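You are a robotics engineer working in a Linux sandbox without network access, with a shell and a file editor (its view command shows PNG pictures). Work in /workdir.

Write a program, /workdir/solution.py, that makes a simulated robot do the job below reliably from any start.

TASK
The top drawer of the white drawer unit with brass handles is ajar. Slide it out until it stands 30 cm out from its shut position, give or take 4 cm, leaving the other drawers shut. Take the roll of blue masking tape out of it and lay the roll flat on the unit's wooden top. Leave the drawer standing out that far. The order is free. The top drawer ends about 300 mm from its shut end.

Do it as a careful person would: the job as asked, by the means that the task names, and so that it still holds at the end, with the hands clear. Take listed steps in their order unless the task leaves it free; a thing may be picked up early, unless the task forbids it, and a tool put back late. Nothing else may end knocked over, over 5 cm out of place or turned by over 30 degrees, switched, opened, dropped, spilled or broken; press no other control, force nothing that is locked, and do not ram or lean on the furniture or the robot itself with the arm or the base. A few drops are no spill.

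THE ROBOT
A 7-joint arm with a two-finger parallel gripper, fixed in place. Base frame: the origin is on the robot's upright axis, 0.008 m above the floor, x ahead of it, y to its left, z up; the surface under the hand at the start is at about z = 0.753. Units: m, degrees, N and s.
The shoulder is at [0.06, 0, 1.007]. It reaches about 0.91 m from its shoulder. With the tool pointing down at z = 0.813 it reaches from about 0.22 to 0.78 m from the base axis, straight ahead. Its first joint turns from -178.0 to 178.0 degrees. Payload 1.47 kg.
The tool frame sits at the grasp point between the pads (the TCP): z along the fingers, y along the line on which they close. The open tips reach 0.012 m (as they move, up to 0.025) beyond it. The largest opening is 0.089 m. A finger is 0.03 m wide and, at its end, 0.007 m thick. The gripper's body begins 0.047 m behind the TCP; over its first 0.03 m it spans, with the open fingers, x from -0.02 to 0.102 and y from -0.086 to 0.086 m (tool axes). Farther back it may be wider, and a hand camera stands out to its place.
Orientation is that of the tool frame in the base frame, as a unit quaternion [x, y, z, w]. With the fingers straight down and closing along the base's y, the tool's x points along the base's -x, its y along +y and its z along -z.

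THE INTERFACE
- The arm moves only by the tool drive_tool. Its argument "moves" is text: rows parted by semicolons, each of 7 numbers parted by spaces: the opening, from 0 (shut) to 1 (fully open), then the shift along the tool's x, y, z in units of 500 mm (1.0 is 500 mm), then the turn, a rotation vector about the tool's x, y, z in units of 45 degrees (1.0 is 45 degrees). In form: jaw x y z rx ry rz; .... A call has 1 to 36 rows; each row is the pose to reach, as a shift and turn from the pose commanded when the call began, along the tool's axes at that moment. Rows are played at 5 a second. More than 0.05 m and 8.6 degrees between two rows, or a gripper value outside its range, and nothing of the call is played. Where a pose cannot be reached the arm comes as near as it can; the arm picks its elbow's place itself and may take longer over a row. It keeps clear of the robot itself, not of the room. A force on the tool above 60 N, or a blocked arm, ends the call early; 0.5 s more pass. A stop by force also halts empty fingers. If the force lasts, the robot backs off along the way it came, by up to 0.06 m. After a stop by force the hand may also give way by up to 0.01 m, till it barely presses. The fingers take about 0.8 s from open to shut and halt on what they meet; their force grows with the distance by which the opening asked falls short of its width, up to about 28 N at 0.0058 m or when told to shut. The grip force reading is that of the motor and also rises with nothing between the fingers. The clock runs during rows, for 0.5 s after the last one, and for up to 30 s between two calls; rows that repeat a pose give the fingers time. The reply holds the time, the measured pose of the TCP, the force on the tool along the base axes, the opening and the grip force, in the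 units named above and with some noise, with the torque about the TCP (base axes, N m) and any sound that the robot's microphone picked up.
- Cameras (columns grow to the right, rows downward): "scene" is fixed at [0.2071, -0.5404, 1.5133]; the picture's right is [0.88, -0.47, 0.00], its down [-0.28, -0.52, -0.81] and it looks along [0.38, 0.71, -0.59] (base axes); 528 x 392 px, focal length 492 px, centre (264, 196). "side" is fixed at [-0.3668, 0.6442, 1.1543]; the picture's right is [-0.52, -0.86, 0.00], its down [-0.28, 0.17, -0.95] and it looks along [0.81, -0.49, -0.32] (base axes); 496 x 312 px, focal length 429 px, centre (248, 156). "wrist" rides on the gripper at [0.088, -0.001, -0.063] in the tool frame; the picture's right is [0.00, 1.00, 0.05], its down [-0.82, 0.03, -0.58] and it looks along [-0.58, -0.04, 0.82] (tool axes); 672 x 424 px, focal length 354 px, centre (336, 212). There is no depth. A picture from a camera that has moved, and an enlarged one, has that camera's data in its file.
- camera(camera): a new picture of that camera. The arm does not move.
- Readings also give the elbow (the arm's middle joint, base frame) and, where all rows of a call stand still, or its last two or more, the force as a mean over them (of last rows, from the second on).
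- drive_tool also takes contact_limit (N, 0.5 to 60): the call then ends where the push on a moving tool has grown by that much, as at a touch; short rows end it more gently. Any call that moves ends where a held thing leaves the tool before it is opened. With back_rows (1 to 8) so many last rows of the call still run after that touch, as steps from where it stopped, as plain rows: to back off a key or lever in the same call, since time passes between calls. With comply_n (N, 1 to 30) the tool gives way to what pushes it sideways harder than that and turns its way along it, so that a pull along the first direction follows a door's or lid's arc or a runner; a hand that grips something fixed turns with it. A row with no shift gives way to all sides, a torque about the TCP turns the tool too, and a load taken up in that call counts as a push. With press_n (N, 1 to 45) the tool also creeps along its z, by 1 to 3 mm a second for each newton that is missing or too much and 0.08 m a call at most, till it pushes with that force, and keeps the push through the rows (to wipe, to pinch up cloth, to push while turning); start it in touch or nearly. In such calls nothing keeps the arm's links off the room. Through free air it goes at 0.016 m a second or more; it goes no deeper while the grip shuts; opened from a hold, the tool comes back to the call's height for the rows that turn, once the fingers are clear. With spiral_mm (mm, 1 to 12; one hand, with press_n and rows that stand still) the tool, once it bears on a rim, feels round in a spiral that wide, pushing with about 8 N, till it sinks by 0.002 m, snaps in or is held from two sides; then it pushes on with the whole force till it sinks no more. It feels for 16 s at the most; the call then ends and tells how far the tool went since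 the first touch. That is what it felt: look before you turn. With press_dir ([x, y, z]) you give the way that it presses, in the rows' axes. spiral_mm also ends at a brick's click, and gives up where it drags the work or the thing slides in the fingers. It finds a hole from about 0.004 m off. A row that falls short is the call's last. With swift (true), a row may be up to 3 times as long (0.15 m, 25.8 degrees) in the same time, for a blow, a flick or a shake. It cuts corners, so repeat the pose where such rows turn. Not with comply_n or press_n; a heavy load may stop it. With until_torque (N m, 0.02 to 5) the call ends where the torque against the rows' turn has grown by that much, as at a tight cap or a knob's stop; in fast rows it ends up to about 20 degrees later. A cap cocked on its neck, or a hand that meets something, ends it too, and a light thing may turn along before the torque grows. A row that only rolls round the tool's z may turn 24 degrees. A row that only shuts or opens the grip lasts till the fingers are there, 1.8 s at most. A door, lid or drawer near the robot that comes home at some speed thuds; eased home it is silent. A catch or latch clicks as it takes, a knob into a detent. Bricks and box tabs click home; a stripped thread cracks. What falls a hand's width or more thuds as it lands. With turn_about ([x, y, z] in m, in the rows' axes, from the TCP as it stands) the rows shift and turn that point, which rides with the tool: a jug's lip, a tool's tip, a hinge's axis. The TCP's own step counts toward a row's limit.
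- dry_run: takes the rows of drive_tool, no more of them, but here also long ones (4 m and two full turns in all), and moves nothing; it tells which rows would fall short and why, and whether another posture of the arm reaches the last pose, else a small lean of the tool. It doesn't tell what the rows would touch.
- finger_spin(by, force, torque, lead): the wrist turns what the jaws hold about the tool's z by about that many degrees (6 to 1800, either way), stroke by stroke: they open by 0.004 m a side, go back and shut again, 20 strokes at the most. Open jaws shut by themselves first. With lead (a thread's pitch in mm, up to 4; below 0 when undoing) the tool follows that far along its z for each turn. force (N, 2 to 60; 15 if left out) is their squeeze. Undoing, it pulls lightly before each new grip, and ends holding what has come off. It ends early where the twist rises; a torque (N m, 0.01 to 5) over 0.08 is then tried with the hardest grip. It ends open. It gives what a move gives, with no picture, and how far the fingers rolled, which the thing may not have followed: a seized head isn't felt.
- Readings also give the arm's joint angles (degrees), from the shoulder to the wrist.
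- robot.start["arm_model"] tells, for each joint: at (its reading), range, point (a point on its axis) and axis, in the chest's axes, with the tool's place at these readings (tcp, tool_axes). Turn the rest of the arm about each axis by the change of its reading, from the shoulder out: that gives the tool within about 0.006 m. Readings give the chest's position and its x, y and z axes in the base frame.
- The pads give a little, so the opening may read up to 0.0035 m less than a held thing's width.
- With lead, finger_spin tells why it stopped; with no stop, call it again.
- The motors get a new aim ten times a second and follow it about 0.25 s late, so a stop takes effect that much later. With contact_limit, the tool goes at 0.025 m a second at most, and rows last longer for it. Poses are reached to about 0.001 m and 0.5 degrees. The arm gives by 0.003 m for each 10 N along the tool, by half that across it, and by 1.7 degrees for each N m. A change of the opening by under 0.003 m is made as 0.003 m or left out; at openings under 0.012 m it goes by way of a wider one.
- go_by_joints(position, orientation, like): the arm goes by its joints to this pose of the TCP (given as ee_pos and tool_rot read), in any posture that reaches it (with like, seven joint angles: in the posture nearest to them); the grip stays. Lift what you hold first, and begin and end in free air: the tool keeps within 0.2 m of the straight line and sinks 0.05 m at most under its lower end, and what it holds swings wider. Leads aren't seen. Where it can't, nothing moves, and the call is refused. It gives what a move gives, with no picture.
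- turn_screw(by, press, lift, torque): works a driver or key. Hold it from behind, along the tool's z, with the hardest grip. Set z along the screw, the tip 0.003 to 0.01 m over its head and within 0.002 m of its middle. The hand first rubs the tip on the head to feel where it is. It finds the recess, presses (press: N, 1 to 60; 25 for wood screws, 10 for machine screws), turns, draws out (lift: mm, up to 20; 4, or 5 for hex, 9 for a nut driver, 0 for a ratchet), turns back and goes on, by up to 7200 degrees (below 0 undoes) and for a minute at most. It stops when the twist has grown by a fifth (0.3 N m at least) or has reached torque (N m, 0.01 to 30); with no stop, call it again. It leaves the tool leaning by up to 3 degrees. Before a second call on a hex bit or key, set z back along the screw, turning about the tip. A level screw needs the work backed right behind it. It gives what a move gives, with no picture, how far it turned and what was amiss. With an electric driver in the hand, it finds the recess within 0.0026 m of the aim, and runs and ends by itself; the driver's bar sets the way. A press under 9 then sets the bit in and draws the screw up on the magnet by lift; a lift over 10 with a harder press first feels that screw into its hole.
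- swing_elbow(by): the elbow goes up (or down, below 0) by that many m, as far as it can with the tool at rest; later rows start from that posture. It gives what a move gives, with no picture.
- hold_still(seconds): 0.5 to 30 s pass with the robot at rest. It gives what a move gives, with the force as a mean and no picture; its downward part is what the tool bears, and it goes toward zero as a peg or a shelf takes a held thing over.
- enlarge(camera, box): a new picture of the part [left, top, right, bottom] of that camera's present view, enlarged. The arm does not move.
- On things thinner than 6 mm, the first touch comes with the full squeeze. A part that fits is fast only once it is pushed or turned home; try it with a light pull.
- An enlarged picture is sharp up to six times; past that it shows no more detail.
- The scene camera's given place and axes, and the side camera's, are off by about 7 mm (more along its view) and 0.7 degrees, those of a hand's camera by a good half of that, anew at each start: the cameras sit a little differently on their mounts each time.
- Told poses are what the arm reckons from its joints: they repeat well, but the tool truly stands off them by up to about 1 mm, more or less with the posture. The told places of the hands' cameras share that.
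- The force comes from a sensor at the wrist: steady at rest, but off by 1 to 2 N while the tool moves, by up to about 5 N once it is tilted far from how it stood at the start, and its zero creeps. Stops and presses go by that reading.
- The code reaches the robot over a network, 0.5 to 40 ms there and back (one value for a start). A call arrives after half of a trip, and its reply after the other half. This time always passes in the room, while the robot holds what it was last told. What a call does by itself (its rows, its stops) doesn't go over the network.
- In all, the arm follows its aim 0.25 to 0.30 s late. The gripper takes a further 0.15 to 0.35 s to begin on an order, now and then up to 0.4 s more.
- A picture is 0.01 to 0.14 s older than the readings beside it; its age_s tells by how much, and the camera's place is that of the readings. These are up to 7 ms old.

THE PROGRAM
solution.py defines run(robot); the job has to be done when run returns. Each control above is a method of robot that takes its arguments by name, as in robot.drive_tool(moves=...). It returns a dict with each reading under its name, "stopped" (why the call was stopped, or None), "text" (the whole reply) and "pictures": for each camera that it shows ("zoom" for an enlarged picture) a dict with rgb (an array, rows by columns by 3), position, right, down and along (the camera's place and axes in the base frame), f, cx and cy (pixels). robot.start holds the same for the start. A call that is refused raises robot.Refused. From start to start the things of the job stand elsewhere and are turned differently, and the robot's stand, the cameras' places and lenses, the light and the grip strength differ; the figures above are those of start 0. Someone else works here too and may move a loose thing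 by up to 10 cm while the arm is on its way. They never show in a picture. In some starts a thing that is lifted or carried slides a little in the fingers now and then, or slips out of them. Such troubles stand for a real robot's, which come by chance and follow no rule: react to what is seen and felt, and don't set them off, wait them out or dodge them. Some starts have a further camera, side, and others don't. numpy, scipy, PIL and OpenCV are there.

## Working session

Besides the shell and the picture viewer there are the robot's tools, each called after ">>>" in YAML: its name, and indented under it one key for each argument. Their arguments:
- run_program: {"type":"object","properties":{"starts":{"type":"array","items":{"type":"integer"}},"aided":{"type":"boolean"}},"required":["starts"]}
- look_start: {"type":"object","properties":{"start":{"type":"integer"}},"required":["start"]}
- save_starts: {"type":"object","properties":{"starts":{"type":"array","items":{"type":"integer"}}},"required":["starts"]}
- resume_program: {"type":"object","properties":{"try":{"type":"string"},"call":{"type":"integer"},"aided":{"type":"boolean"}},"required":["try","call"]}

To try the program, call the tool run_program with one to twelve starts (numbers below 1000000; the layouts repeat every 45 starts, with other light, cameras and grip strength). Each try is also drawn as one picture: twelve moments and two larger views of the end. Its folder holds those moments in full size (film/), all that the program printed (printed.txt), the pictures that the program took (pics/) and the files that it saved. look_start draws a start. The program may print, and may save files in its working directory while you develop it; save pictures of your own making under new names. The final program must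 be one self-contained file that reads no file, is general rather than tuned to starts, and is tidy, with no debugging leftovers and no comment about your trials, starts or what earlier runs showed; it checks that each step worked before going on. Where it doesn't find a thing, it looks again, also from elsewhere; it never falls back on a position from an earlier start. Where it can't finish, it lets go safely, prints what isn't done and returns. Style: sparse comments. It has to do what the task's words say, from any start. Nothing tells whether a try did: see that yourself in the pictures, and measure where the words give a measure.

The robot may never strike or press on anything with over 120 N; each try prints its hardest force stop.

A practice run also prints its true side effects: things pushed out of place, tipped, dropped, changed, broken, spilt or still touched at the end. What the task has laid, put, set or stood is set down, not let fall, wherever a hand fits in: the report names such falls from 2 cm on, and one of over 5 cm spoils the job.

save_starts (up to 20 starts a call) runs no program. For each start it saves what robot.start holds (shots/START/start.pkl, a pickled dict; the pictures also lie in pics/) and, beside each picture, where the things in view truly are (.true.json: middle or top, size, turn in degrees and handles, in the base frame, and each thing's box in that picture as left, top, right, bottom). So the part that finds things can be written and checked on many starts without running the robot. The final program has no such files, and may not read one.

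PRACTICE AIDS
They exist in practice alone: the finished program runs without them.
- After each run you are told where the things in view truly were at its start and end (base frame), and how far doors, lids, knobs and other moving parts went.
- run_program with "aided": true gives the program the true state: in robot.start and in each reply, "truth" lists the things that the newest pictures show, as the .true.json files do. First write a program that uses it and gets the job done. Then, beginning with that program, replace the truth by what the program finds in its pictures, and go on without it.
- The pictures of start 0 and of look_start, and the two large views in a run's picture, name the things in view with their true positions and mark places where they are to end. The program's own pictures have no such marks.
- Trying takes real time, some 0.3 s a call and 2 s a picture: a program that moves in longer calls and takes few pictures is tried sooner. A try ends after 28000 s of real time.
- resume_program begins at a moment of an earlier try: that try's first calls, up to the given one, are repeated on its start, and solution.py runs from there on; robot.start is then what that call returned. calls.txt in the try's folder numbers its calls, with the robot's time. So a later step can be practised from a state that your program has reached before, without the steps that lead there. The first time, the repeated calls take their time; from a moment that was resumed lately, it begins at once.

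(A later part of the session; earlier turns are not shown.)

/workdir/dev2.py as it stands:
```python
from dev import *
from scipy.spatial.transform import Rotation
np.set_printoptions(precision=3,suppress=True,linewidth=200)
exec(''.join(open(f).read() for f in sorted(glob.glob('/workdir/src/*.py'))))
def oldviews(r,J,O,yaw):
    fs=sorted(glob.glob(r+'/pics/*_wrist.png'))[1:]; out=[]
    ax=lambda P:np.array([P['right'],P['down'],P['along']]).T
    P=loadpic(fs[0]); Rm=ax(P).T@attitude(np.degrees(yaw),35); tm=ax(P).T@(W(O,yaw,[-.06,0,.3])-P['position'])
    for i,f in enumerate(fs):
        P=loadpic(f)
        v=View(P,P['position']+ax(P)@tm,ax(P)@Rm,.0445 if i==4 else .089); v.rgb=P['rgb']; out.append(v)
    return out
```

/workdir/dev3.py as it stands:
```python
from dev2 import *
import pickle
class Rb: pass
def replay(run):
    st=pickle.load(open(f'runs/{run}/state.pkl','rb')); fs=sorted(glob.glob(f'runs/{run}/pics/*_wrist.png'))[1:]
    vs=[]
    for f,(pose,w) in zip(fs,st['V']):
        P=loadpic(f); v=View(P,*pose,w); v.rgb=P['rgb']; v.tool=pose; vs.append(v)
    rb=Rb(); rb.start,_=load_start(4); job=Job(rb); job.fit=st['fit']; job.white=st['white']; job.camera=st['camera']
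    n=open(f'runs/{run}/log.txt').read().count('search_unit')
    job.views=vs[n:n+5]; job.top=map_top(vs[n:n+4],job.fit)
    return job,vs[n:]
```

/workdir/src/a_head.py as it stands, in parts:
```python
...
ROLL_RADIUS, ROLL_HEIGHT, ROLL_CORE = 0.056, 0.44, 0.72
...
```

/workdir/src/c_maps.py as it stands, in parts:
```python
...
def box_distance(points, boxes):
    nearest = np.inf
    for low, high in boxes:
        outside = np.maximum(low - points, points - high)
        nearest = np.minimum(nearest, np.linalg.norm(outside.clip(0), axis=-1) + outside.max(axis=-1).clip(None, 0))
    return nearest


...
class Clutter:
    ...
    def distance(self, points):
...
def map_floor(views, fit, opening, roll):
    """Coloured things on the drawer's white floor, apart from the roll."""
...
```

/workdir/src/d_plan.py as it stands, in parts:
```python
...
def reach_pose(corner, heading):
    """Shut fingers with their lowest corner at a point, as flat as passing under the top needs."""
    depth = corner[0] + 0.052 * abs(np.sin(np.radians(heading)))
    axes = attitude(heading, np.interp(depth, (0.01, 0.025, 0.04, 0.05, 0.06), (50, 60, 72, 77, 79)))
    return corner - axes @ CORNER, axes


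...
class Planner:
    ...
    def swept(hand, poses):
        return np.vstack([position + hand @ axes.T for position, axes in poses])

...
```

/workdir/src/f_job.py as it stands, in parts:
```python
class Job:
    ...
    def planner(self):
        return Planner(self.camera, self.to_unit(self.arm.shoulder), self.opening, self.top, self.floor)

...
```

```bash
cd /workdir && cat src/b_view.py src/c_maps.py
```

```text
class View:
    """A wrist picture as log brightness, warmth (red over blue) and greenness."""

    def __init__(self, picture, tcp, tool_axes, width):
        self.position = np.array(picture["position"], float)
        self.axes = np.array([picture["right"], picture["down"], picture["along"]], float).T
        self.f = picture["f"]
        self.centre = np.array([picture["cx"], picture["cy"]], float)
        rgb = cv2.GaussianBlur(np.asarray(picture["rgb"], np.float32), (0, 0), 0.8)
        r, g, b = np.log(rgb + 8).transpose(2, 0, 1)
        self.colour = np.dstack([(r + g + b) / 3, r - b, g - (r + b) / 2])
        for side in (-1, 1):
            finger = np.array([[x, side * (width / 2 + y), z] for x in (-0.02, 0.02)
                               for y, z in ((-0.005, 0.027), (0.015, 0.027), (-0.005, -0.05), (0.05, -0.05))])
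            outline = self.project(tcp + finger @ tool_axes.T).astype(np.int32)
            cv2.fillConvexPoly(self.colour, cv2.convexHull(outline), (np.nan,) * 3)

    def pose(self, fit=None):
        """The camera in the base frame or, corrected by a fit, in the unit's frame."""
        if fit is None:
            return self.position, self.axes
        back = turn_z(fit[3]).T
        return (back @ (self.position + self.axes @ fit[4:7] - fit[:3]),
                back @ self.axes @ Rotation.from_rotvec(fit[7:10]).as_matrix())

    def project(self, points, fit=None):
        position, axes = self.pose(fit)
        local = (points - position) @ axes
        return self.centre + self.f * local[..., :2] / np.maximum(local[..., 2:], 1e-3)

    def read(self, points, fit=None):
        """Colours at an array (rows, columns, 3) of points; NaN where they aren't in view."""
        uv = (self.project(points, fit) - 0.5).clip(-9, 9999).astype(np.float32)
        return cv2.remap(self.colour, uv, None, cv2.INTER_LINEAR, borderValue=(np.nan,) * 3)


def grid(xs, ys, z):
    x, y = np.meshgrid(xs, ys, indexing="ij")
    return np.dstack([x, y, np.full_like(x, z)])


def search_unit(views, shoulder):
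    """Best match for a wooden edge facing the robot, with a white panel and a brass handle ahead."""
    cell = 0.004
    plane = grid(np.arange(0.15, 0.9, cell), np.arange(-0.75, 0.75, cell), ROUGH_HEIGHT - shoulder[2])

    def mean(image, x0, x1, y0, y1):
        size = (max(1, round((y1 - y0) / cell)), max(1, round((x1 - x0) / cell)))
        shift = np.float32([[1, 0, -round((y0 + y1) / 2 / cell)], [0, 1, -round((x0 + x1) / 2 / cell)]])
        return cv2.warpAffine(cv2.blur(image, size, borderType=cv2.BORDER_CONSTANT), shift, image.shape[::-1])

    def rise(image, axis):
        return np.roll(image, -1, axis) - np.roll(image, 1, axis)

    best = (-np.inf, None)
    for yaw in np.radians(np.arange(-90, 90, 1.5)):
        points = shoulder + plane @ turn_z(yaw).T
        total, count = 0, 0
        for view in views:
            light, warm, _ = view.read(points).transpose(2, 0, 1)
            across, along = (np.abs(rise(light, axis)) + np.abs(rise(warm, axis)) for axis in (1, 0))
            ridge = np.tanh((light - np.roll(light, -5, 0)) / 0.3) + 0.5 * np.tanh((light - np.roll(light, 5, 0)) / 0.2)
            brass = warm - np.maximum(np.roll(warm, 20, 1), np.roll(warm, -20, 1))
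            cues = [np.tanh(rise(warm, 0) / 0.2), np.tanh((across - along) / 0.4), ridge, np.tanh(brass / 0.3).clip(0)]
            total, count = total + np.nan_to_num(cues), count + np.isfinite(cues)
        front, sides, ridge, brass = total / np.maximum(count, 1)
        panel = mean(ridge, -0.006, 0.006, -PANEL_HALF, PANEL_HALF) + mean(brass, -0.028, -0.012, -0.03, 0.03)
        ahead = np.array([np.roll(panel, k, 0) for k in range(5, 28)])
        score = (2 * mean(front, 0, 0, -TOP_HALF, TOP_HALF) + ahead.max(axis=0)
                 + sum(0.5 * mean(sides, 0, 0.15, y, y) for y in (-TOP_HALF, TOP_HALF)))
        i, j = np.unravel_index(score.argmax(), score.shape)
        if score[i, j] > best[0]:
            opening = PANEL_SHUT + cell * (5 + ahead[:, i, j].argmax())
            best = (score[i, j], np.r_[points[i, j], yaw, np.zeros(6), opening])
    return best


def unit_edges(eye, opening):
    """Points on the unit's outline: place, outward normal, colour cue and whether they ride with the drawer."""
    wood, white = (0.3, 1.0, 0.0), (1.0, -0.5, 0.0)
    panel = PANEL_SHUT - opening
    front = -TOP_THICK if eye[0] < 0 else 0.0
    lines = [((0, -0.22, front), (0, 0.22, front), (-1, 0, 0), wood, 0, 30)]
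    for side in (-1, 1):
        z = -TOP_THICK if side * eye[1] > TOP_HALF else 0.0
        x, y = panel + side * PANEL_THICK / 2, side * PANEL_HALF
        lines += [((0.01, side * TOP_HALF, z), (0.4, side * TOP_HALF, z), (0, side, 0), wood, 0, 30),
                  ((x, -0.2, PANEL_TOP), (x, 0.2, PANEL_TOP), (side, 0, 0), white, 1, 20),
                  ((panel - 0.003, y, PANEL_TOP), (panel + 0.003, y, PANEL_TOP), (0, side, 0), white, 1, 3)]
    rows = [(point, normal, cue, rides) for a, b, normal, cue, rides, count in lines
            for point in np.linspace(a, b, count)]
    return [np.array(column, float) for column in zip(*rows)]


def refine_unit(views, fit, height=None):
    """Fit to the pictures' edges: origin (3), yaw, the camera's shift (3) and turn (3) on its mount, opening."""
    if height is not None:
        fit = np.r_[fit[:2], height, fit[3:]]
    for reach in (0.016, 0.010, 0.006, 0.004):
        offsets = np.arange(-reach, reach + 1e-6, 0.0005)
        matches = []
        for view in views:
            points, normals, cues, rides = unit_edges(view.pose(fit)[0], fit[10])
            tangents = np.cross(UP, normals)
            scan = points[:, None] + offsets[:, None] * normals[:, None]
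            contrast = np.mean([view.read(scan + (t * tangents - 0.001 * normals)[:, None], fit)
                                - view.read(scan + (t * tangents + 0.001 * normals)[:, None], fit)
                                for t in (-0.003, 0, 0.003)], axis=0)
            contrast = (contrast * cues[:, None]).sum(axis=2)
            found = points + offsets[contrast.argmax(axis=1), None] * normals
            pixels = view.project(found, fit)
            across = (view.project(found + 0.01 * tangents, fit) - pixels)[:, ::-1] * (1, -1)
            across /= np.linalg.norm(across, axis=1, keepdims=True) + 1e-9
            keep = contrast.max(axis=1) > 0.05
            matches.append((view, points[keep], np.outer(rides[keep], (1, 0, 0)), pixels[keep], across[keep]))

        def residuals(trial):
            misses = [((view.project(points + slide * (fit[10] - trial[10]), trial) - pixels) * across).sum(axis=1)
                      for view, points, slide, pixels, across in matches]
            felt = 0.0 if height is None else (trial[2] - height) / 0.003
            return np.concatenate(misses + [np.tile(np.r_[felt, trial[4:7] / 0.012, trial[7:10] / 0.018], 100)])

        result = least_squares(residuals, fit, loss="cauchy", f_scale=reach * 200, x_scale=0.01)
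        fit = result.x
    misses = result.fun[:-700]
    return fit, (np.abs(misses) < 1.5).sum() / max(len(misses), 60)


def furniture(opening):
    """The unit as boxes, each a low and a high corner."""
    inner = PANEL_SHUT - opening + PANEL_THICK / 2
    boxes = [((0, -TOP_HALF, -TOP_THICK), (TOP_DEPTH, TOP_HALF, 0)),
             ((RAIL_FRONT, -TOP_HALF, RAIL_BOTTOM), (TOP_DEPTH, TOP_HALF, 0)),
             ((inner - PANEL_THICK, -PANEL_HALF, -0.2), (inner, PANEL_HALF, PANEL_TOP)),
             ((inner, -BOX_HALF, -0.2), (inner + BOX_WALL, BOX_HALF, BOX_TOP))]
    for side in (-1, 1):
        boxes += [((inner, side * BOX_HALF, -0.2), (TOP_DEPTH, side * (BOX_HALF + BOX_WALL), BOX_TOP)),
                  ((RAIL_FRONT, side * (BOX_HALF + BOX_WALL), -0.2), (TOP_DEPTH, side * TOP_HALF, 0))]
    return np.sort(np.array(boxes, float), axis=1)


def box_distance(points, boxes):
    nearest = np.inf
    for low, high in boxes:
        outside = np.maximum(low - points, points - high)
        nearest = np.minimum(nearest, np.linalg.norm(outside.clip(0), axis=-1) + outside.max(axis=-1).clip(None, 0))
    return nearest


def hidden(eye, points, boxes):
    covered = np.zeros(points.shape[:-1], bool)
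    rays = points - eye + 1e-9
    for low, high in boxes:
        a, b = (low - 0.002 - eye) / rays, (high + 0.002 - eye) / rays
        enter, leave = np.minimum(a, b).max(axis=-1), np.maximum(a, b).min(axis=-1)
        covered |= (enter < leave) & (enter < 1) & (leave > 0)
    return covered


class Clutter:
    """Loose things on a level surface, as masks over a grid with the height of each."""

    def __init__(self, points, layers):
        self.corner = points[0, 0] - (4 * CELL, 4 * CELL, 0)
        padded = [(np.pad(np.pad(mask, 3, "edge"), 1), height) for mask, height in layers if mask.any()]
        self.layers = [(CELL * (ndimage.distance_transform_edt(~mask) - ndimage.distance_transform_edt(mask)), height)
                       for mask, height in padded]

    def distance(self, points):
        local = points - self.corner
        nearest = np.full(points.shape[:-1], 1.0)
        for field, height in self.layers:
            cells = np.rint(local[..., :2] / CELL).astype(int)
            inside = cells.clip(0, np.array(field.shape) - 1)
            beside = field[inside[..., 0], inside[..., 1]] + CELL * np.abs(cells - inside).max(axis=-1)
            above = local[..., 2] - height
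            gap = np.hypot(beside.clip(0), above.clip(0)) + np.maximum(beside, above).clip(None, 0)
            nearest = np.minimum(nearest, gap)
        return np.where(local[..., 2] < -0.012, 1.0, nearest)


def morph(mask, operation, radius):
    return cv2.morphologyEx(mask.astype(np.uint8), operation, disc(radius)) > 0


def map_top(views, fit):
    """Whatever shows as smooth wood in one of the views is free."""
    points = grid(np.arange(0.006, 0.52, CELL), np.arange(0.008 - TOP_HALF, TOP_HALF - 0.007, CELL), 0.0)
    free, dark = (np.zeros(points.shape[:2], bool) for _ in range(2))
    for view in views:
        colour = view.read(points, fit)
        seen = np.isfinite(colour[..., 0])
        if seen.sum() < 2000:
            continue
        wood = np.median(colour[colour[..., 1] > np.nanpercentile(colour[..., 1], 60)], axis=0)
        light, warm, green = (colour - wood).transpose(2, 0, 1).astype(np.float32)
        weight = cv2.GaussianBlur(np.float32(seen), (0, 0), 1.2) + 1e-6
        smooth = cv2.GaussianBlur(np.nan_to_num(light), (0, 0), 1.2) / weight
        other = (np.abs(warm) > 0.26) | (np.abs(green) > 0.15) | (np.abs(light - smooth) > 0.06)
        other = ndimage.binary_fill_holes(morph(other, cv2.MORPH_CLOSE, 3))
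        labels, _ = ndimage.label(other, np.ones((3, 3)))
        other &= np.bincount(labels.ravel())[labels] > 5
        free |= seen & ~other
        dark |= (light < -0.3) & (warm < -0.26)
    taken = ~morph(free, cv2.MORPH_OPEN, 6)
    scale = morph(morph(ndimage.binary_fill_holes(dark & taken), cv2.MORPH_OPEN, 15), cv2.MORPH_DILATE, 8)
    vessels = morph(morph(taken & ~scale, cv2.MORPH_OPEN, 6), cv2.MORPH_DILATE, 2)
    bottles = taken & (points[..., 0] > 0.42)
    return Clutter(points, [(taken, 0.021), (vessels, 0.065), (bottles, 0.25)])


def roll_depths(eye, points, roll):
    """For rays through points on the level of the roll's top: how far inside its outline, and outside its core."""
    x, y, level, radius = roll
    start = points[..., :2] - (x, y)
    run = (points - eye)[..., :2] * ROLL_HEIGHT * radius / (eye[2] - points[..., 2:])
    along = (-(start * run).sum(axis=-1) / ((run * run).sum(axis=-1) + 1e-12)).clip(0, 1)
    return (radius - np.linalg.norm(start + along[..., None] * run, axis=-1),
            np.linalg.norm(start, axis=-1) - ROLL_CORE * radius)


def onto_roll(eye, rays, roll):
    return eye + rays * (roll[2] + ROLL_HEIGHT * roll[3] - eye[2]) / rays[..., 2:]


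def map_floor(views, fit, opening, roll):
    """Coloured things on the drawer's white floor, apart from the roll."""
    points = grid(np.arange(RAIL_FRONT + BOX_WALL - opening, 0.1, CELL), np.arange(-BOX_HALF, BOX_HALF, CELL), FLOOR)
    free, taken = (np.zeros(points.shape[:2], bool) for _ in range(2))
    for view in views:
        eye = view.pose(fit)[0]
        colour = view.read(points, fit)
        seen = np.isfinite(colour[..., 0]) & ~hidden(eye, points, furniture(opening))
        seen &= roll_depths(eye, onto_roll(eye, points - eye, roll), roll)[0] < -0.002
        if seen.sum() > 500:
            other = colour[..., 1] > np.percentile(colour[..., 1][seen], 40) + 0.35
            free |= seen & ~morph(other, cv2.MORPH_DILATE, 1)
            taken |= seen & other
    taken &= ~free
    ruler = morph(morph(taken, cv2.MORPH_OPEN, 4), cv2.MORPH_DILATE, 3)
    return Clutter(points, [(taken, 0.003), (morph(taken & ~ruler, cv2.MORPH_DILATE, 1), 0.015)])


def find_roll(views, fit, white, opening, level, radius=None, near=None):
    """The roll as (x, y, level of its underside, radius) and the quality of the match, or (None, 0)."""
    sights = []
    for view in views:
        eye, axes = view.pose(fit)
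        colour = view.colour[1::3, 1::3] - white
        v, u = np.mgrid[1.5:view.colour.shape[0]:3, 1.5:view.colour.shape[1]:3]
        rays = np.dstack([u - view.centre[0], v - view.centre[1], np.full_like(u, view.f)]) @ axes.T
        blue = ((-colour[..., 1] / 2 - colour[..., 2] - 0.25) / 0.13).clip(0, 1)
        points = onto_roll(eye, rays, (0, 0, level, radius or ROLL_RADIUS))
        keep = np.isfinite(blue) & (rays[..., 2] < 0) & ~hidden(eye, points, furniture(opening))
        keep &= (np.abs(points[..., 1]) < TOP_HALF + 0.04) & (points[..., 0] < TOP_DEPTH)
        keep &= points[..., 0] > (-opening if level < RAIL_BOTTOM else -0.05)
        sights.append((eye, rays[keep], blue[keep], points[keep, :2]))
    spots = np.vstack([points[blue > 0.9] for _, _, blue, points in sights])
    if near is not None:
        spots = spots[np.linalg.norm(spots - near[:2], axis=1) < 0.09]
    if len(spots) < 30:
        return None, 0.0
    some = spots[::len(spots) // 200 + 1]
    close = np.linalg.norm(some[:, None] - some, axis=2) < 0.11
    seed = some[close[close.sum(axis=1).argmax()]].mean(axis=0)
    for k, (eye, rays, blue, points) in enumerate(sights):
        keep = np.flatnonzero(np.linalg.norm(points - seed, axis=1) < 0.125)
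        keep = keep[np.linspace(0, len(keep) - 1, min(len(keep), 5000)).astype(int)]
        sights[k] = eye, rays[keep], blue[keep]
    observed = np.concatenate([blue for _, _, blue in sights])

    def render(roll, soft=0.001):
        depths = [np.minimum(*roll_depths(eye, onto_roll(eye, rays, roll), roll)) for eye, rays, _ in sights]
        return 0.5 + 0.5 * np.tanh(np.concatenate(depths) / soft)

    def residuals(roll, soft):
        doubt = 0.002 if len(views) > 1 else 0.0001, 0.0002 if radius else 0.001
        return np.r_[render(roll, soft) - observed, (roll[2:] - (level, radius or ROLL_RADIUS)) / doubt]

    steps = np.arange(-0.06, 0.061, 0.01)
    roll = min((np.r_[seed + (dx, dy), level, radius or ROLL_RADIUS] for dx in steps for dy in steps),
               key=lambda trial: np.square(render(trial, 0.004) - observed).sum())
    for soft in (0.003, 0.001):
        roll = least_squares(residuals, roll, args=(soft,), x_scale=0.01, bounds=((-1, -1, level - 0.002, 0), 1)).x
    model = render(roll)
    quality = np.minimum(model, observed).sum() / np.maximum(model, observed).sum()
    return (roll, quality) if quality > 0.45 and 0.045 < roll[3] < 0.068 else (None, 0.0)


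def measure_opening(view, fit, expected):
    """The opening, from the bright upper face of the front panel with the room beyond it; or None."""
    openings = np.arange(max(0.03, expected - 0.15), expected + 0.1, 0.001)

    def strip(offset):
        return view.read(grid(PANEL_SHUT - openings + offset, np.arange(-0.21, 0.21, 0.005), PANEL_TOP), fit)

    def share(evidence):
        return np.nansum(np.tanh(evidence), axis=1) / np.isfinite(evidence).sum(axis=1).clip(30)

    outer = strip(-0.006) - strip(-0.012)
    inner = strip(0.006) - strip(0.012)
    beyond = np.maximum(np.linalg.norm(outer[..., 1:], axis=2) / 0.08, outer[..., 0] / 0.5)
    score = 2 * share(beyond) + share(inner[..., 0] / 0.15) - np.abs(openings - expected)
    return openings[score.argmax()] if score.max() > 2.0 else None
```

View /workdir/runs/031_start32/pics/051_wrist.png

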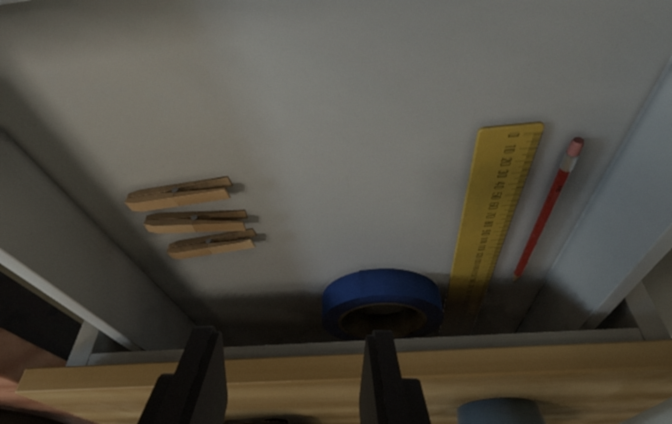

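```bash
cd /workdir && cat src/*.py trace.py > solution.py; ls runs/031_start32/film
```

```text
00_0s.png
01_7s.png
02_13s.png
03_24s.png
04_29s.png
05_35s.png
06_41s.png
07_49s.png
08_56s.png
09_70s.png
10_75s.png
11_79s.png
```

>>> run_program:
  starts: [32]

```text
start 32: the program ran to its end; ended at 76 s after 47 calls; force stops 0; side effects: none; picture: runs/032_start32/film.png
truly, at the start (base frame, m): top drawer middle [0.604, -0.274, 0.682], slid to 0.06 (shut 0.0, open 0.475); top of the drawer unit top [0.698, -0.368, 0.775], turned -135.0 degrees; weighing cup middle [0.632, -0.144, 0.8], turned -171.0 degrees; model grit tub lid middle [0.727, -0.244, 0.83], turned -94.0 degrees; model grit tub middle [0.73, -0.244, 0.803], turned -94.0 degrees
truly, at the end (base frame, m): top drawer middle [0.46, -0.129, 0.682], slid to 0.2646 (shut 0.0, open 0.475); top of the drawer unit top [0.698, -0.368, 0.775], turned -135.0 degrees; weighing cup middle [0.632, -0.144, 0.8], turned -171.0 degrees; clothes peg's jaw middle [0.36, -0.179, 0.68], turned to -0.0 degrees (shut 0.0, open 14.0); clothes peg's jaw middle [0.38, -0.2, 0.68], turned to -0.0 degrees (shut 0.0, open 14.0); clothes peg middle [0.364, -0.174, 0.673], turned -130.0 degrees; clothes peg middle [0.385, -0.196, 0.673], turned -139.0 degrees; clothes peg's jaw middle [0.402, -0.222, 0.68], turned to -0.0 degrees (shut 0.0, open 14.0); pencil middle [0.59, -0.047, 0.673], turned -45.0 degrees; clothes peg middle [0.406, -0.217, 0.673], turned -127.0 degrees; ruler middle [0.611, -0.125, 0.671], turned -45.0 degrees; kitchen scale tare button middle [0.454, -0.381, 0.794], slid to -0.0 (shut 0.0, open 0.002); model grit tub lid middle [0.727, -0.244, 0.83], turned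 -94.0 degrees; kitchen scale middle [0.556, -0.38, 0.784], turned -122.0 degrees; model grit tub middle [0.73, -0.244, 0.803], turned -94.0 degrees
truly, parts that move: top drawer slides from 0 (shut) to 475 (open) mm: 60 at the start, 59.4 to 266.1 on the way, 264.6 at the end; kitchen scale tare button slides from 0 (shut) to 2 (open) mm: -0 at the start, -0 to -0 on the way, -0 at the end; dial turns from 0 (shut) to 355 (open) degrees: 0 at the start, 0 to 0 on the way, 0 at the end; curing box lid turns from 0 (shut) to 105 (open) degrees: -0 at the start, -0 to -0 on the way, -0 at the end; turntable platter turns from 0 (shut) to 360 (open) degrees: 0 at the start, 0 to 0 on the way, 0 at the end; clothes peg's jaw turns from 0 (shut) to 14 (open) degrees: -0 at the start, -0 to -0 on the way, -0 at the end; clothes peg's jaw turns from 0 (shut) to 14 (open) degrees: -0 at the start, -0 to -0 on the way, -0 at the end; clothes peg's jaw turns from 0 (shut) to 14 (open) degrees: -0 at the start, -0 to -0 on the way, -0 at the end
Stopped: the roll lies too far back in the drawer to be reached
Stopped: the drawer stands 26 cm out
Not done: the roll of tape doesn't lie flat on the unit's top.
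Not done: the top drawer doesn't stand 30 cm out.
```

```bash
cd /workdir && cut -c1-200 runs/032_start32/log.txt | tail -40; cat head.py; cat probe_lib.py | head -80; cat kin.py | head -60
```

```text
 refine_unit (array([ 0.494, -0.157,  0.771, -0.789]), 0.89)
    23.9 [ 0.211 -0.09   0.249] miss 1 [-42   9   8 113 -20  22  26] F [-0.1, -0.1, -0.3] w 0.0888   
  pic 6
 refine_unit (array([ 0.494, -0.157,  0.771, -0.789]), 0.92)
    28.9 [-0.001 -0.     0.201] miss 1 [-40  -4  16 122  12  59 -75] F [0.5, 0.1, 0.0] w 0.0888   
  pic 7
 refine_unit (array([ 0.494, -0.158,  0.771, -0.789]), 0.87)
find_unit None opening 0.059 [ 0.494 -0.158  0.771 -0.789  0.001 -0.     0.    -0.001  0.002  0.001  0.059]
    33.3 [-0.043  0.06   0.03 ] miss 1 [-37  14  26 132 -10  36 -48] F [0.5, -0.4, 0.1] w 0.0   
  pic 8
    37.7 [-0.044  0.06   0.008] miss 23 [-36  17  25 132 -13  33 -46] F [-0.1, -0.1, 0.2] w 0.0 3.0 in row 14: the force on the tool changed by as much  
    38.5 [-0.044  0.06   0.023] miss 1 [-37  15  26 132 -11  35 -47] F [0.1, 0.0, -0.1] w 0.0   
 refine_unit (array([ 0.494, -0.159,  0.776, -0.788]), 0.87)
feel_height None opening 0.059 [ 0.494 -0.159  0.776 -0.788  0.002 -0.002 -0.004  0.     0.003  0.001  0.059]
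    40.2 [-0.045  0.062  0.018] miss 0 [-37  15  26 132 -11  35 -47] F [0.2, -0.2, -0.2] w 0.0437   
    42.6 [-0.044  0.06  -0.015] miss 0 [-35  20  23 132 -15  30 -45] F [0.2, 0.1, 0.1] w 0.0437 5.0  
    44.2 [-0.044  0.06  -0.015] miss 0 [-35  20  23 132 -15  30 -45] F [0.4, -0.3, -0.2] w 0.0179   
    48.0 [-0.236  0.06  -0.015] miss 0 [-26  -2  36 161   3  20 -38] F [-1.3, -2.3, 3.3] w 0.0179   
    49.6 [-0.249  0.06  -0.015] miss 36 [-24  -3  37 163   6  20 -38] F [-0.4, -1.1, -0.1] w 0.0179 8.0 in row 5: the force on the tool changed by as much a 
    51.0 [-0.249  0.06  -0.015] miss 36 [-24  -4  37 163   5  20 -37] F [-0.8, -1.6, 3.7] w 0.0179 30.0 in row 4: the force on the tool changed by as much a 
    51.8 [-0.248  0.06  -0.015] miss 1 [-24  -3  36 162   5  20 -37] F [-2.4, -1.7, -0.1] w 0.0179   
    54.2 [-0.248  0.06  -0.015] miss 0 [-24  -3  36 162   5  20 -38] F [0.3, 0.0, 0.0] w 0.04   
    55.2 [-0.247  0.061  0.035] miss 1 [-20 -16  33 160  16  34 -46] F [0.1, -0.3, 0.0] w 0.04   
slide_drawer None opening 0.263 
    57.4 [-0.131  0.02   0.221] miss 1 [-21 -31   2 145  24  59 -76] F [0.0, -0.1, -0.1] w 0.04   
  pic 9
 seen opening 0.2628793805800712
 find_roll (None, 0.0)
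    62.3 [-0.16   0.001  0.059] miss 1 [-26 -24  27 168 -29  21 -98] F [-0.1, 0.0, 0.4] w 0.04   
  pic 10
    67.3 [-0.15   0.     0.121] miss 1 [-30 -23  20 150  10  52 -52] F [0.1, 0.1, 0.2] w 0.04   
 find_roll (array([ 0.104,  0.023, -0.104,  0.057]), 0.87)
locate_roll [ 0.104  0.023 -0.105  0.057] opening 0.263 
plan None 0.4s
dragplan None
    72.7 [-0.149  0.     0.2  ] miss 1 [-31 -29  19 141  10  67 -53] F [0.4, -0.3, 0.1] w 0.04 15.0  
    74.5 [-0.131  0.02   0.22 ] miss 0 [-24 -31   4 145  26  59 -77] F [0.0, 0.4, -0.1] w 0.04   
  pic 11
 seen opening 0.2628793805800712
    76.3 [-0.131  0.02   0.22 ] miss 0 [-24 -31   4 145  26  59 -77] F [0.2, 0.2, 0.0] w 0.04 15.0  

def setup(robot,pull=True):
    np.set_printoptions(precision=3,suppress=True,linewidth=200)
    A=Arm(robot); W,yaw=true_frame(A.T); O=W(0,0,0); M=np.array([W(1,0,0)-O,W(0,1,0)-O,[0,0,1]]); U=lambda p:M@(np.array(p)-O)
    A.say=lambda w:0
    def st(w):
        l=A.last; print(w,l['clock'],U(A.p),'F',np.round(M@l['force'],1),'T',np.round(M@l['torque'],2),l['grip_width'],np.round(l['joint angles']).astype(int),'elb',np.round(U(l['elbow']),2),(l['stopped'] or '')[:50],'SHORT' if 'reach' in l['text'] else '')
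    if pull:
        A.go(R=A.R@Rot.from_euler('z',-A.last['joint angles'][6],degrees=True).as_matrix())
        A.last=robot.swing_elbow(by=.2)
        G=down(yaw+90)
        A.go(W(-.046,.06,.12),G,jaw=.5)
        A.go(W(-.046,.06,.03),G,jaw=.5)
        A.go(W(-.046,.06,-.018),G,contact_limit=6)
        A.go(jaw=0)
        A.go(W(-.256,.06,-.018),G,step=.012)
        A.go(W(-.38,.06,-.018),G,step=.012,contact_limit=10); st('pulled')
        A.go(jaw=.5)
        A.go(A.p+[0,0,.1],G)
    return A,W,U,M,yaw,st
def path(A,poses,**kw):
    rows='; '.join(' '.join('%.5f'%v for v in [A.jaw,*(A.R.T@(p-A.p)/.5),*(Rot.from_matrix(A.R.T@R).as_rotvec(degrees=True)/45)]) for p,R in poses)
    A.last=A.r.drive_tool(moves=rows,**kw)
import numpy as np, pickle, json
from scipy.spatial.transform import Rotation as Rot
def down(yaw, tilt=0):
    "tool x toward yaw; fingers lean toward yaw by tilt"
    return Rot.from_euler('ZY',[yaw,-tilt],degrees=True).as_matrix()@np.diag([1.,-1,-1])
class Arm:
    def __init__(s,robot):
        s.r=robot; s.last=robot.start; s.jaw=1.0; s.T={t['name']:t for t in robot.start['truth']}; s.log=[]
    @property
    def p(s): return np.array(s.last['ee_pos'])
    @property
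    def R(s): return Rot.from_quat(s.last['tool_rot']).as_matrix()
    def say(s,w):
        L=s.last
        print(w,L['clock'],L['ee_pos'],'F',L['force'],'g',L['grip_width'],L['finger_force'],L['joint angles'],'elb',L['elbow'][2],L['stopped'],[l for l in L['text'].split('\n') if l.split(':')[0] not in L])
    def go(s,p=None,R=None,jaw=None,step=0.04,**kw):
        p=s.p if p is None else np.array(p); R=s.R if R is None else R
        if jaw is not None: s.jaw=jaw
        d=s.R.T@(p-s.p); rv=Rot.from_matrix(s.R.T@R).as_rotvec(degrees=True)
        n=int(min(36,max(1,np.ceil(np.linalg.norm(d)/step),np.ceil(np.linalg.norm(rv)/7))))
        rows='; '.join(' '.join('%.5f'%v for v in [s.jaw,*(d*k/n/.5),*(rv*k/n/45)]) for k in range(1,n+1))
        s.last=s.r.drive_tool(moves=rows,**kw); s.say('go %s'%np.round(p,3))
        return s.last
    def pic(s,c='wrist'):
        r=s.r.camera(camera=c); s.T.update({t['name']:t for t in r['truth']}); s.log.append(dict(truth=r['truth'],ee_pos=r.get('ee_pos'),tool_rot=r.get('tool_rot')))
        json.dump(dict(T=s.T,log=s.log),open('truth.json','w')); return r
    def zoom(s):
        for c in ['scene','side']:
            P=s.r.start['pictures'][c]; d=s.p+[0,0,.06]-P['position']; z=d@P['along']
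            x=P['cx']+P['f']*d@P['right']/z; y=P['cy']+P['f']*d@P['down']/z; r=P['f']*.12/z
            try: s.r.enlarge(camera=c,box=[int(x-r),int(y-r),int(x+r),int(y+r)])
            except s.r.Refused as e: print(e)
def true_frame(th):
    t=th['top drawer']; h=np.array(t['handles'][0])
    if 'top of the drawer unit' in th:
        c=np.array(th['top of the drawer unit']['top']); yaw=np.arctan2(c[1]-h[1],c[0]-h[0])
    else:
        yaw=np.arctan2(t['centre'][1]-h[1],t['centre'][0]-h[0]); c=h+[.368*np.cos(yaw),.368*np.sin(yaw),.0825]
    a=np.array([np.cos(yaw),np.sin(yaw),0]); b=np.array([-a[1],a[0],0]); Z=np.array([0,0,1.]); O=c-.29*a
    return (lambda x,y,z: O+x*a+y*b+z*Z),np.degrees(yaw)
import numpy as np
from scipy.spatial.transform import Rotation as Rot
from scipy.optimize import least_squares
class Kin:
    def __init__(s,start):
        m=start['arm_model']; s.q0=np.array(m['at']); s.lim=np.array(m['range']); c=np.array(start['chest position'])
        s.pt=np.array(m['point'])+c; s.ax=np.array(m['axis']); s.ax/=np.linalg.norm(s.ax,axis=1)[:,None]; s.tcp=np.array(m['tcp'])+c; s.R0=np.array(m['tool_axes']).T
    def fk(s,q):
        R=np.eye(3); t=np.zeros(3); pts=[]
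        Rs=Rot.from_rotvec(s.ax*np.radians(q-s.q0)[:,None]).as_matrix()
        for i in range(7):
            pts.append(R@s.pt[i]+t)
            t=t+R@(s.pt[i]-Rs[i]@s.pt[i]); R=R@Rs[i]
        return R@s.tcp+t,R@s.R0,np.array(pts)
    def ik(s,p,R,q,sw=0):
        def f(q):
            a,B,P=s.fk(q); d=P[4]-P[0]; n=np.cross([0,0,1],d); n/=np.linalg.norm(n)
            return np.r_[(a-p)*10,Rot.from_matrix(B@R.T).as_rotvec(),((P[3]-P[0])@n-sw)]
        r=least_squares(f,q); return r.x,np.linalg.norm(r.fun)
def down(yaw, tilt=0): return Rot.from_euler('ZY',[yaw,-tilt],degrees=True).as_matrix()@np.diag([1.,-1,-1])
```

View /workdir/runs/031_start32/film/11_79s.png

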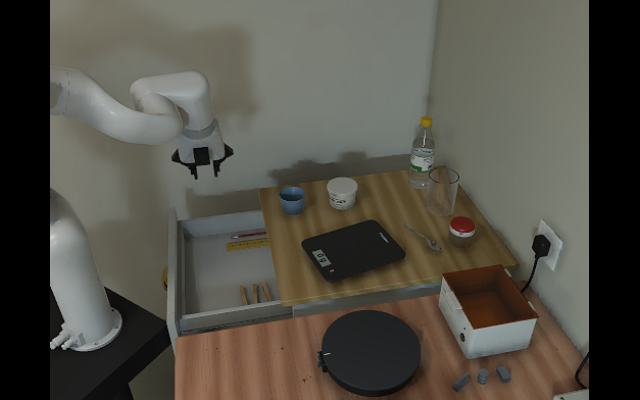

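```bash
cd /workdir && export OMP_NUM_THREADS=1 OPENBLAS_NUM_THREADS=1 && cat > t32.py <<'EOF'
from dev3 import *
np.set_printoptions(precision=3,suppress=True,linewidth=200)
job,vs=replay('032_start32'); job.opening=.263
roll=np.array([0.104,0.023,-0.105,0.057])
job.floor=map_floor(vs[5:7],job.fit,job.opening,roll)
P=job.planner(); print(P.shoulder, job.arm.limits.T)
for heading in (-25,-15,-10,-5,5):
    start=np.array([.052,roll[1],roll[2]+ROLL_HEIGHT*roll[3]])
    way=np.linspace(0,1,25)[:,None]*(-.1,0,0)
    hand=P.swept(P.shut_hand,[reach_pose(c,heading) for c in start+way[::4]])
    print(heading,np.array([box_distance(hand,[b]).min() for b in P.boxes]),P.top.distance(hand).min())
EOF
python t32.py; grep -h -B1 -A9 dragplan runs/030_start48/log.txt | cut -c1-170 | head -30; grep -h "^dragplan\|^locate_roll" runs/0{25,29,30}_*/log.txt | grep -B1 dragplan | cut -c1-150
```

```text
[-0.419 -0.195  0.231] [[-175. -116. -175.   -3. -175.  -95. -175.]
 [ 175.  118.  175.  181.  175.  178.  175.]]
-25 [ 0.005  0.003 -0.006  0.001  0.17   0.195 -0.002  0.088  0.1    0.3    0.225 -0.005] 0.048373546489791294
-15 [ 0.006  0.006 -0.008 -0.002  0.162  0.182  0.03   0.102  0.148  0.297  0.217 -0.015] 0.0582494635168428
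-10 [ 0.01   0.007 -0.008 -0.002  0.159  0.176  0.057  0.108  0.174  0.29   0.213 -0.008] 0.057314919523628396
-5 [ 0.013  0.008 -0.001  0.002  0.155  0.17   0.085  0.114  0.201  0.284  0.21  -0.001] 0.055154328932550706
5 [ 0.013  0.008 -0.001  0.002  0.13   0.159  0.109  0.125  0.224  0.272  0.187 -0.001] 0.055154328932550706
plan None 0.4s
dragplan (-2, array([ 0.081, -0.014, -0.081]), array([-0.019, -0.014, -0.081]))
    91.0 [-0.07  0.    0.12] miss 1 [ 20   6  45 132 -66  62 129] F [3.2, -1.5, -1.7] w 0.0   
    93.3 [-0.05  -0.013 -0.021] miss 1 [  20   23   34  140 -112   50  149] F [3.0, -1.6, -1.4] w 0.0   
    104.4 [ 0.058 -0.013 -0.06 ] miss 1 [  31   49   21  125 -136   84  163] F [4.7, -1.5, -2.3] w 0.0 3.0 in row 12: the force on the tool changed by as much  
    105.1 [ 0.056 -0.013 -0.059] miss 1 [  31   49   21  126 -136   84  163] F [5.0, -2.3, -4.5] w 0.0   
    106.8 [ 0.058 -0.012 -0.063] miss 5 [  32   50   21  125 -136   84  163] F [5.3, -1.5, -1.7] w 0.0 3.0 in row 5: the force on the tool changed by as much a 
    113.5 [-0.031 -0.013 -0.055] miss 1 [  20   32   32  136 -118   53  151] F [2.8, -1.8, -1.4] w 0.0   
    119.3 [-0.048 -0.013 -0.045] miss 1 [  21   28   33  138 -116   53  151] F [2.8, -1.3, -1.9] w 0.0 8.0  
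    121.9 [-0.07 -0.    0.12] miss 0 [ 22   6  43 132 -66  62 128] F [3.1, -1.4, -1.7] w 0.0   
draw_out None opening 0.313 
--
plan None 0.4s
dragplan (-10, array([ 0.009, -0.015, -0.082]), array([-0.071, -0.015, -0.082]))
    142.2 [-0.07   0.001  0.12 ] miss 1 [ 66   5  -1 132 -62  60 127] F [3.1, -1.5, -1.7] w 0.0   
    144.4 [-0.049 -0.013 -0.022] miss 1 [ 64  22  -9 136 -97  40 151] F [2.9, -1.4, -1.4] w 0.0   
    150.8 [-0.003 -0.013 -0.048] miss 0 [  62   32  -10  129 -105   43  158] F [3.5, -1.5, -1.9] w 0.0 3.0  
    152.7 [-0.003 -0.012 -0.056] miss 5 [  62   33  -10  128 -105   43  159] F [3.2, -1.4, -1.3] w 0.0 3.0 in row 7: the force on the tool changed by as much a 
    159.5 [-0.08  -0.014 -0.055] miss 1 [ 65  26  -5 137 -99  43 159] F [4.0, -1.3, 0.7] w 0.0   
    165.3 [-0.091 -0.013 -0.047] miss 1 [ 65  24  -4 139 -97  44 157] F [3.2, -1.7, -2.0] w 0.0 8.0  
    167.7 [-0.07  0.    0.12] miss 1 [ 65   4   0 132 -63  59 127] F [3.0, -1.8, -2.3] w 0.0   
draw_out None opening 0.313 
    172.0 [-0.156  0.019  0.22 ] miss 1 [107 -37 -51 138 -20  50 -27] F [0.6, -0.1, 0.0] w 0.0   
locate_roll [-0.016 -0.033 -0.105  0.053] opening 0.286 
dragplan (-10, array([-0.06 , -0.033, -0.082]), array([-0.095, -0.033, -0.082]))
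--
locate_roll [ 0.042 -0.011 -0.105  0.059] opening 0.373 
dragplan (-10, array([-0.006, -0.011, -0.079]), array([-0.063, -0.011, -0.079]))
locate_roll [-0.014 -0.011 -0.105  0.06 ] opening 0.373 
dragplan (-10, array([-0.063, -0.011, -0.079]), array([-0.098, -0.011, -0.079]))
locate_roll [ 0.019 -0.103 -0.105  0.059] opening 0.373 
dragplan (-10, array([-0.03 , -0.103, -0.079]), array([-0.065, -0.043, -0.079]))
locate_roll [-0.015 -0.043 -0.105  0.06 ] opening 0.373 
dragplan (-10, array([-0.064, -0.043, -0.079]), array([-0.099, -0.003, -0.079]))
--
locate_roll [ 0.027 -0.123 -0.105  0.057] opening 0.319 
dragplan (-10, array([-0.019, -0.123, -0.08 ]), array([-0.061, -0.063, -0.08 ]))
--
locate_roll [ 0.047 -0.119 -0.105  0.057] opening 0.319 
dragplan (-20, array([ 0.001, -0.119, -0.08 ]), array([-0.061, -0.059, -0.08 ]))
--
locate_roll [ 0.129 -0.014 -0.105  0.054] opening 0.311 
dragplan (-2, array([ 0.078, -0.014, -0.081]), array([-0.066, -0.014, -0.081]))
locate_roll [ 0.043 -0.015 -0.105  0.053] opening 0.311 
dragplan (-10, array([-0.   , -0.015, -0.082]), array([-0.058, -0.015, -0.082]))
--
locate_roll [ 0.112 -0.024 -0.105  0.054] opening 0.343 
dragplan (-15, array([ 0.067, -0.024, -0.081]), array([-0.06 , -0.024, -0.081]))
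locate_roll [ 0.029 -0.026 -0.105  0.055] opening 0.343 
dragplan (-10, array([-0.016, -0.026, -0.081]), array([-0.06 , -0.026, -0.081]))
--
locate_roll [ 0.024 -0.017 -0.105  0.059] opening 0.368 
dragplan (-10, array([-0.025, -0.017, -0.079]), array([-0.085, -0.017, -0.079]))
--
locate_roll [ 0.013 -0.034 -0.105  0.058] opening 0.375 
dragplan (-10, array([-0.035, -0.034, -0.08 ]), array([-0.075, -0.034, -0.08 ]))
--
locate_roll [ 0.073 -0.081 -0.105  0.055] opening 0.337 
dragplan (-10, array([ 0.028, -0.081, -0.081]), array([-0.072, -0.041, -0.081]))
locate_roll [-0.014 -0.048 -0.105  0.06 ] opening 0.337 
dragplan (-10, array([-0.064, -0.048, -0.079]), array([-0.084, -0.048, -0.079]))
locate_roll [ 0.083 -0.074 -0.105  0.06 ] opening 0.337 
dragplan (-10, array([ 0.033, -0.074, -0.079]), array([-0.067, -0.054, -0.079]))
locate_roll [-0.009 -0.054 -0.105  0.06 ] opening 0.337 
dragplan (-10, array([-0.059, -0.054, -0.079]), array([-0.079, -0.054, -0.079]))
locate_roll [-0.03  -0.053 -0.105  0.06 ] opening 0.337 
dragplan (-10, array([-0.08 , -0.053, -0.079]), array([-0.1  , -0.053, -0.079]))
--
locate_roll [ 0.074 -0.081 -0.105  0.057] opening 0.338 
dragplan (-10, array([ 0.026, -0.081, -0.08 ]), array([-0.074, -0.041, -0.08 ]))
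--
locate_roll [ 0.13  -0.014 -0.105  0.054] opening 0.313 
dragplan (-2, array([ 0.081, -0.014, -0.081]), array([-0.019, -0.014, -0.081]))
locate_roll [ 0.051 -0.015 -0.105  0.053] opening 0.313 
dragplan (-10, array([ 0.009, -0.015, -0.082]), array([-0.071, -0.015, -0.082]))
--
locate_roll [ 0.046 -0.012 -0.105  0.058] opening 0.368 
dragplan (-10, array([-0.003, -0.012, -0.079]), array([-0.083, -0.012, -0.079]))
--
locate_roll [ 0.043 -0.116 -0.105  0.056] opening 0.298 
dragplan (-10, array([-0.003, -0.116, -0.08 ]), array([-0.063, -0.056, -0.08 ]))
--
locate_roll [ 0.004 -0.063 -0.105  0.06 ] opening 0.347 
dragplan (-10, array([-0.045, -0.063, -0.079]), array([-0.085, -0.043, -0.079]))
--
locate_roll [ 0.02  -0.082 -0.105  0.059] opening 0.347 
dragplan (-10, array([-0.03 , -0.082, -0.079]), array([-0.09 , -0.042, -0.079]))
--
locate_roll [ 0.125 -0.015 -0.105  0.055] opening 0.314 
dragplan (-2, array([ 0.076, -0.015, -0.081]), array([-0.024, -0.015, -0.081]))
locate_roll [ 0.123 -0.013 -0.105  0.056] opening 0.314 
dragplan (-2, array([ 0.076, -0.013, -0.08 ]), array([-0.024, -0.013, -0.08 ]))
locate_roll [ 0.046 -0.016 -0.105  0.057] opening 0.314 
dragplan (-10, array([-0.   , -0.016, -0.08 ]), array([-0.08 ,  0.004, -0.08 ]))
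--
locate_roll [ 0.074 -0.083 -0.105  0.057] opening 0.337 
dragplan (-10, array([ 0.027, -0.083, -0.08 ]), array([-0.073, -0.043, -0.08 ]))
--
locate_roll [ 0.11  -0.027 -0.105  0.055] opening 0.345 
dragplan (-10, array([ 0.065, -0.027, -0.081]), array([-0.035, -0.027, -0.081]))
```

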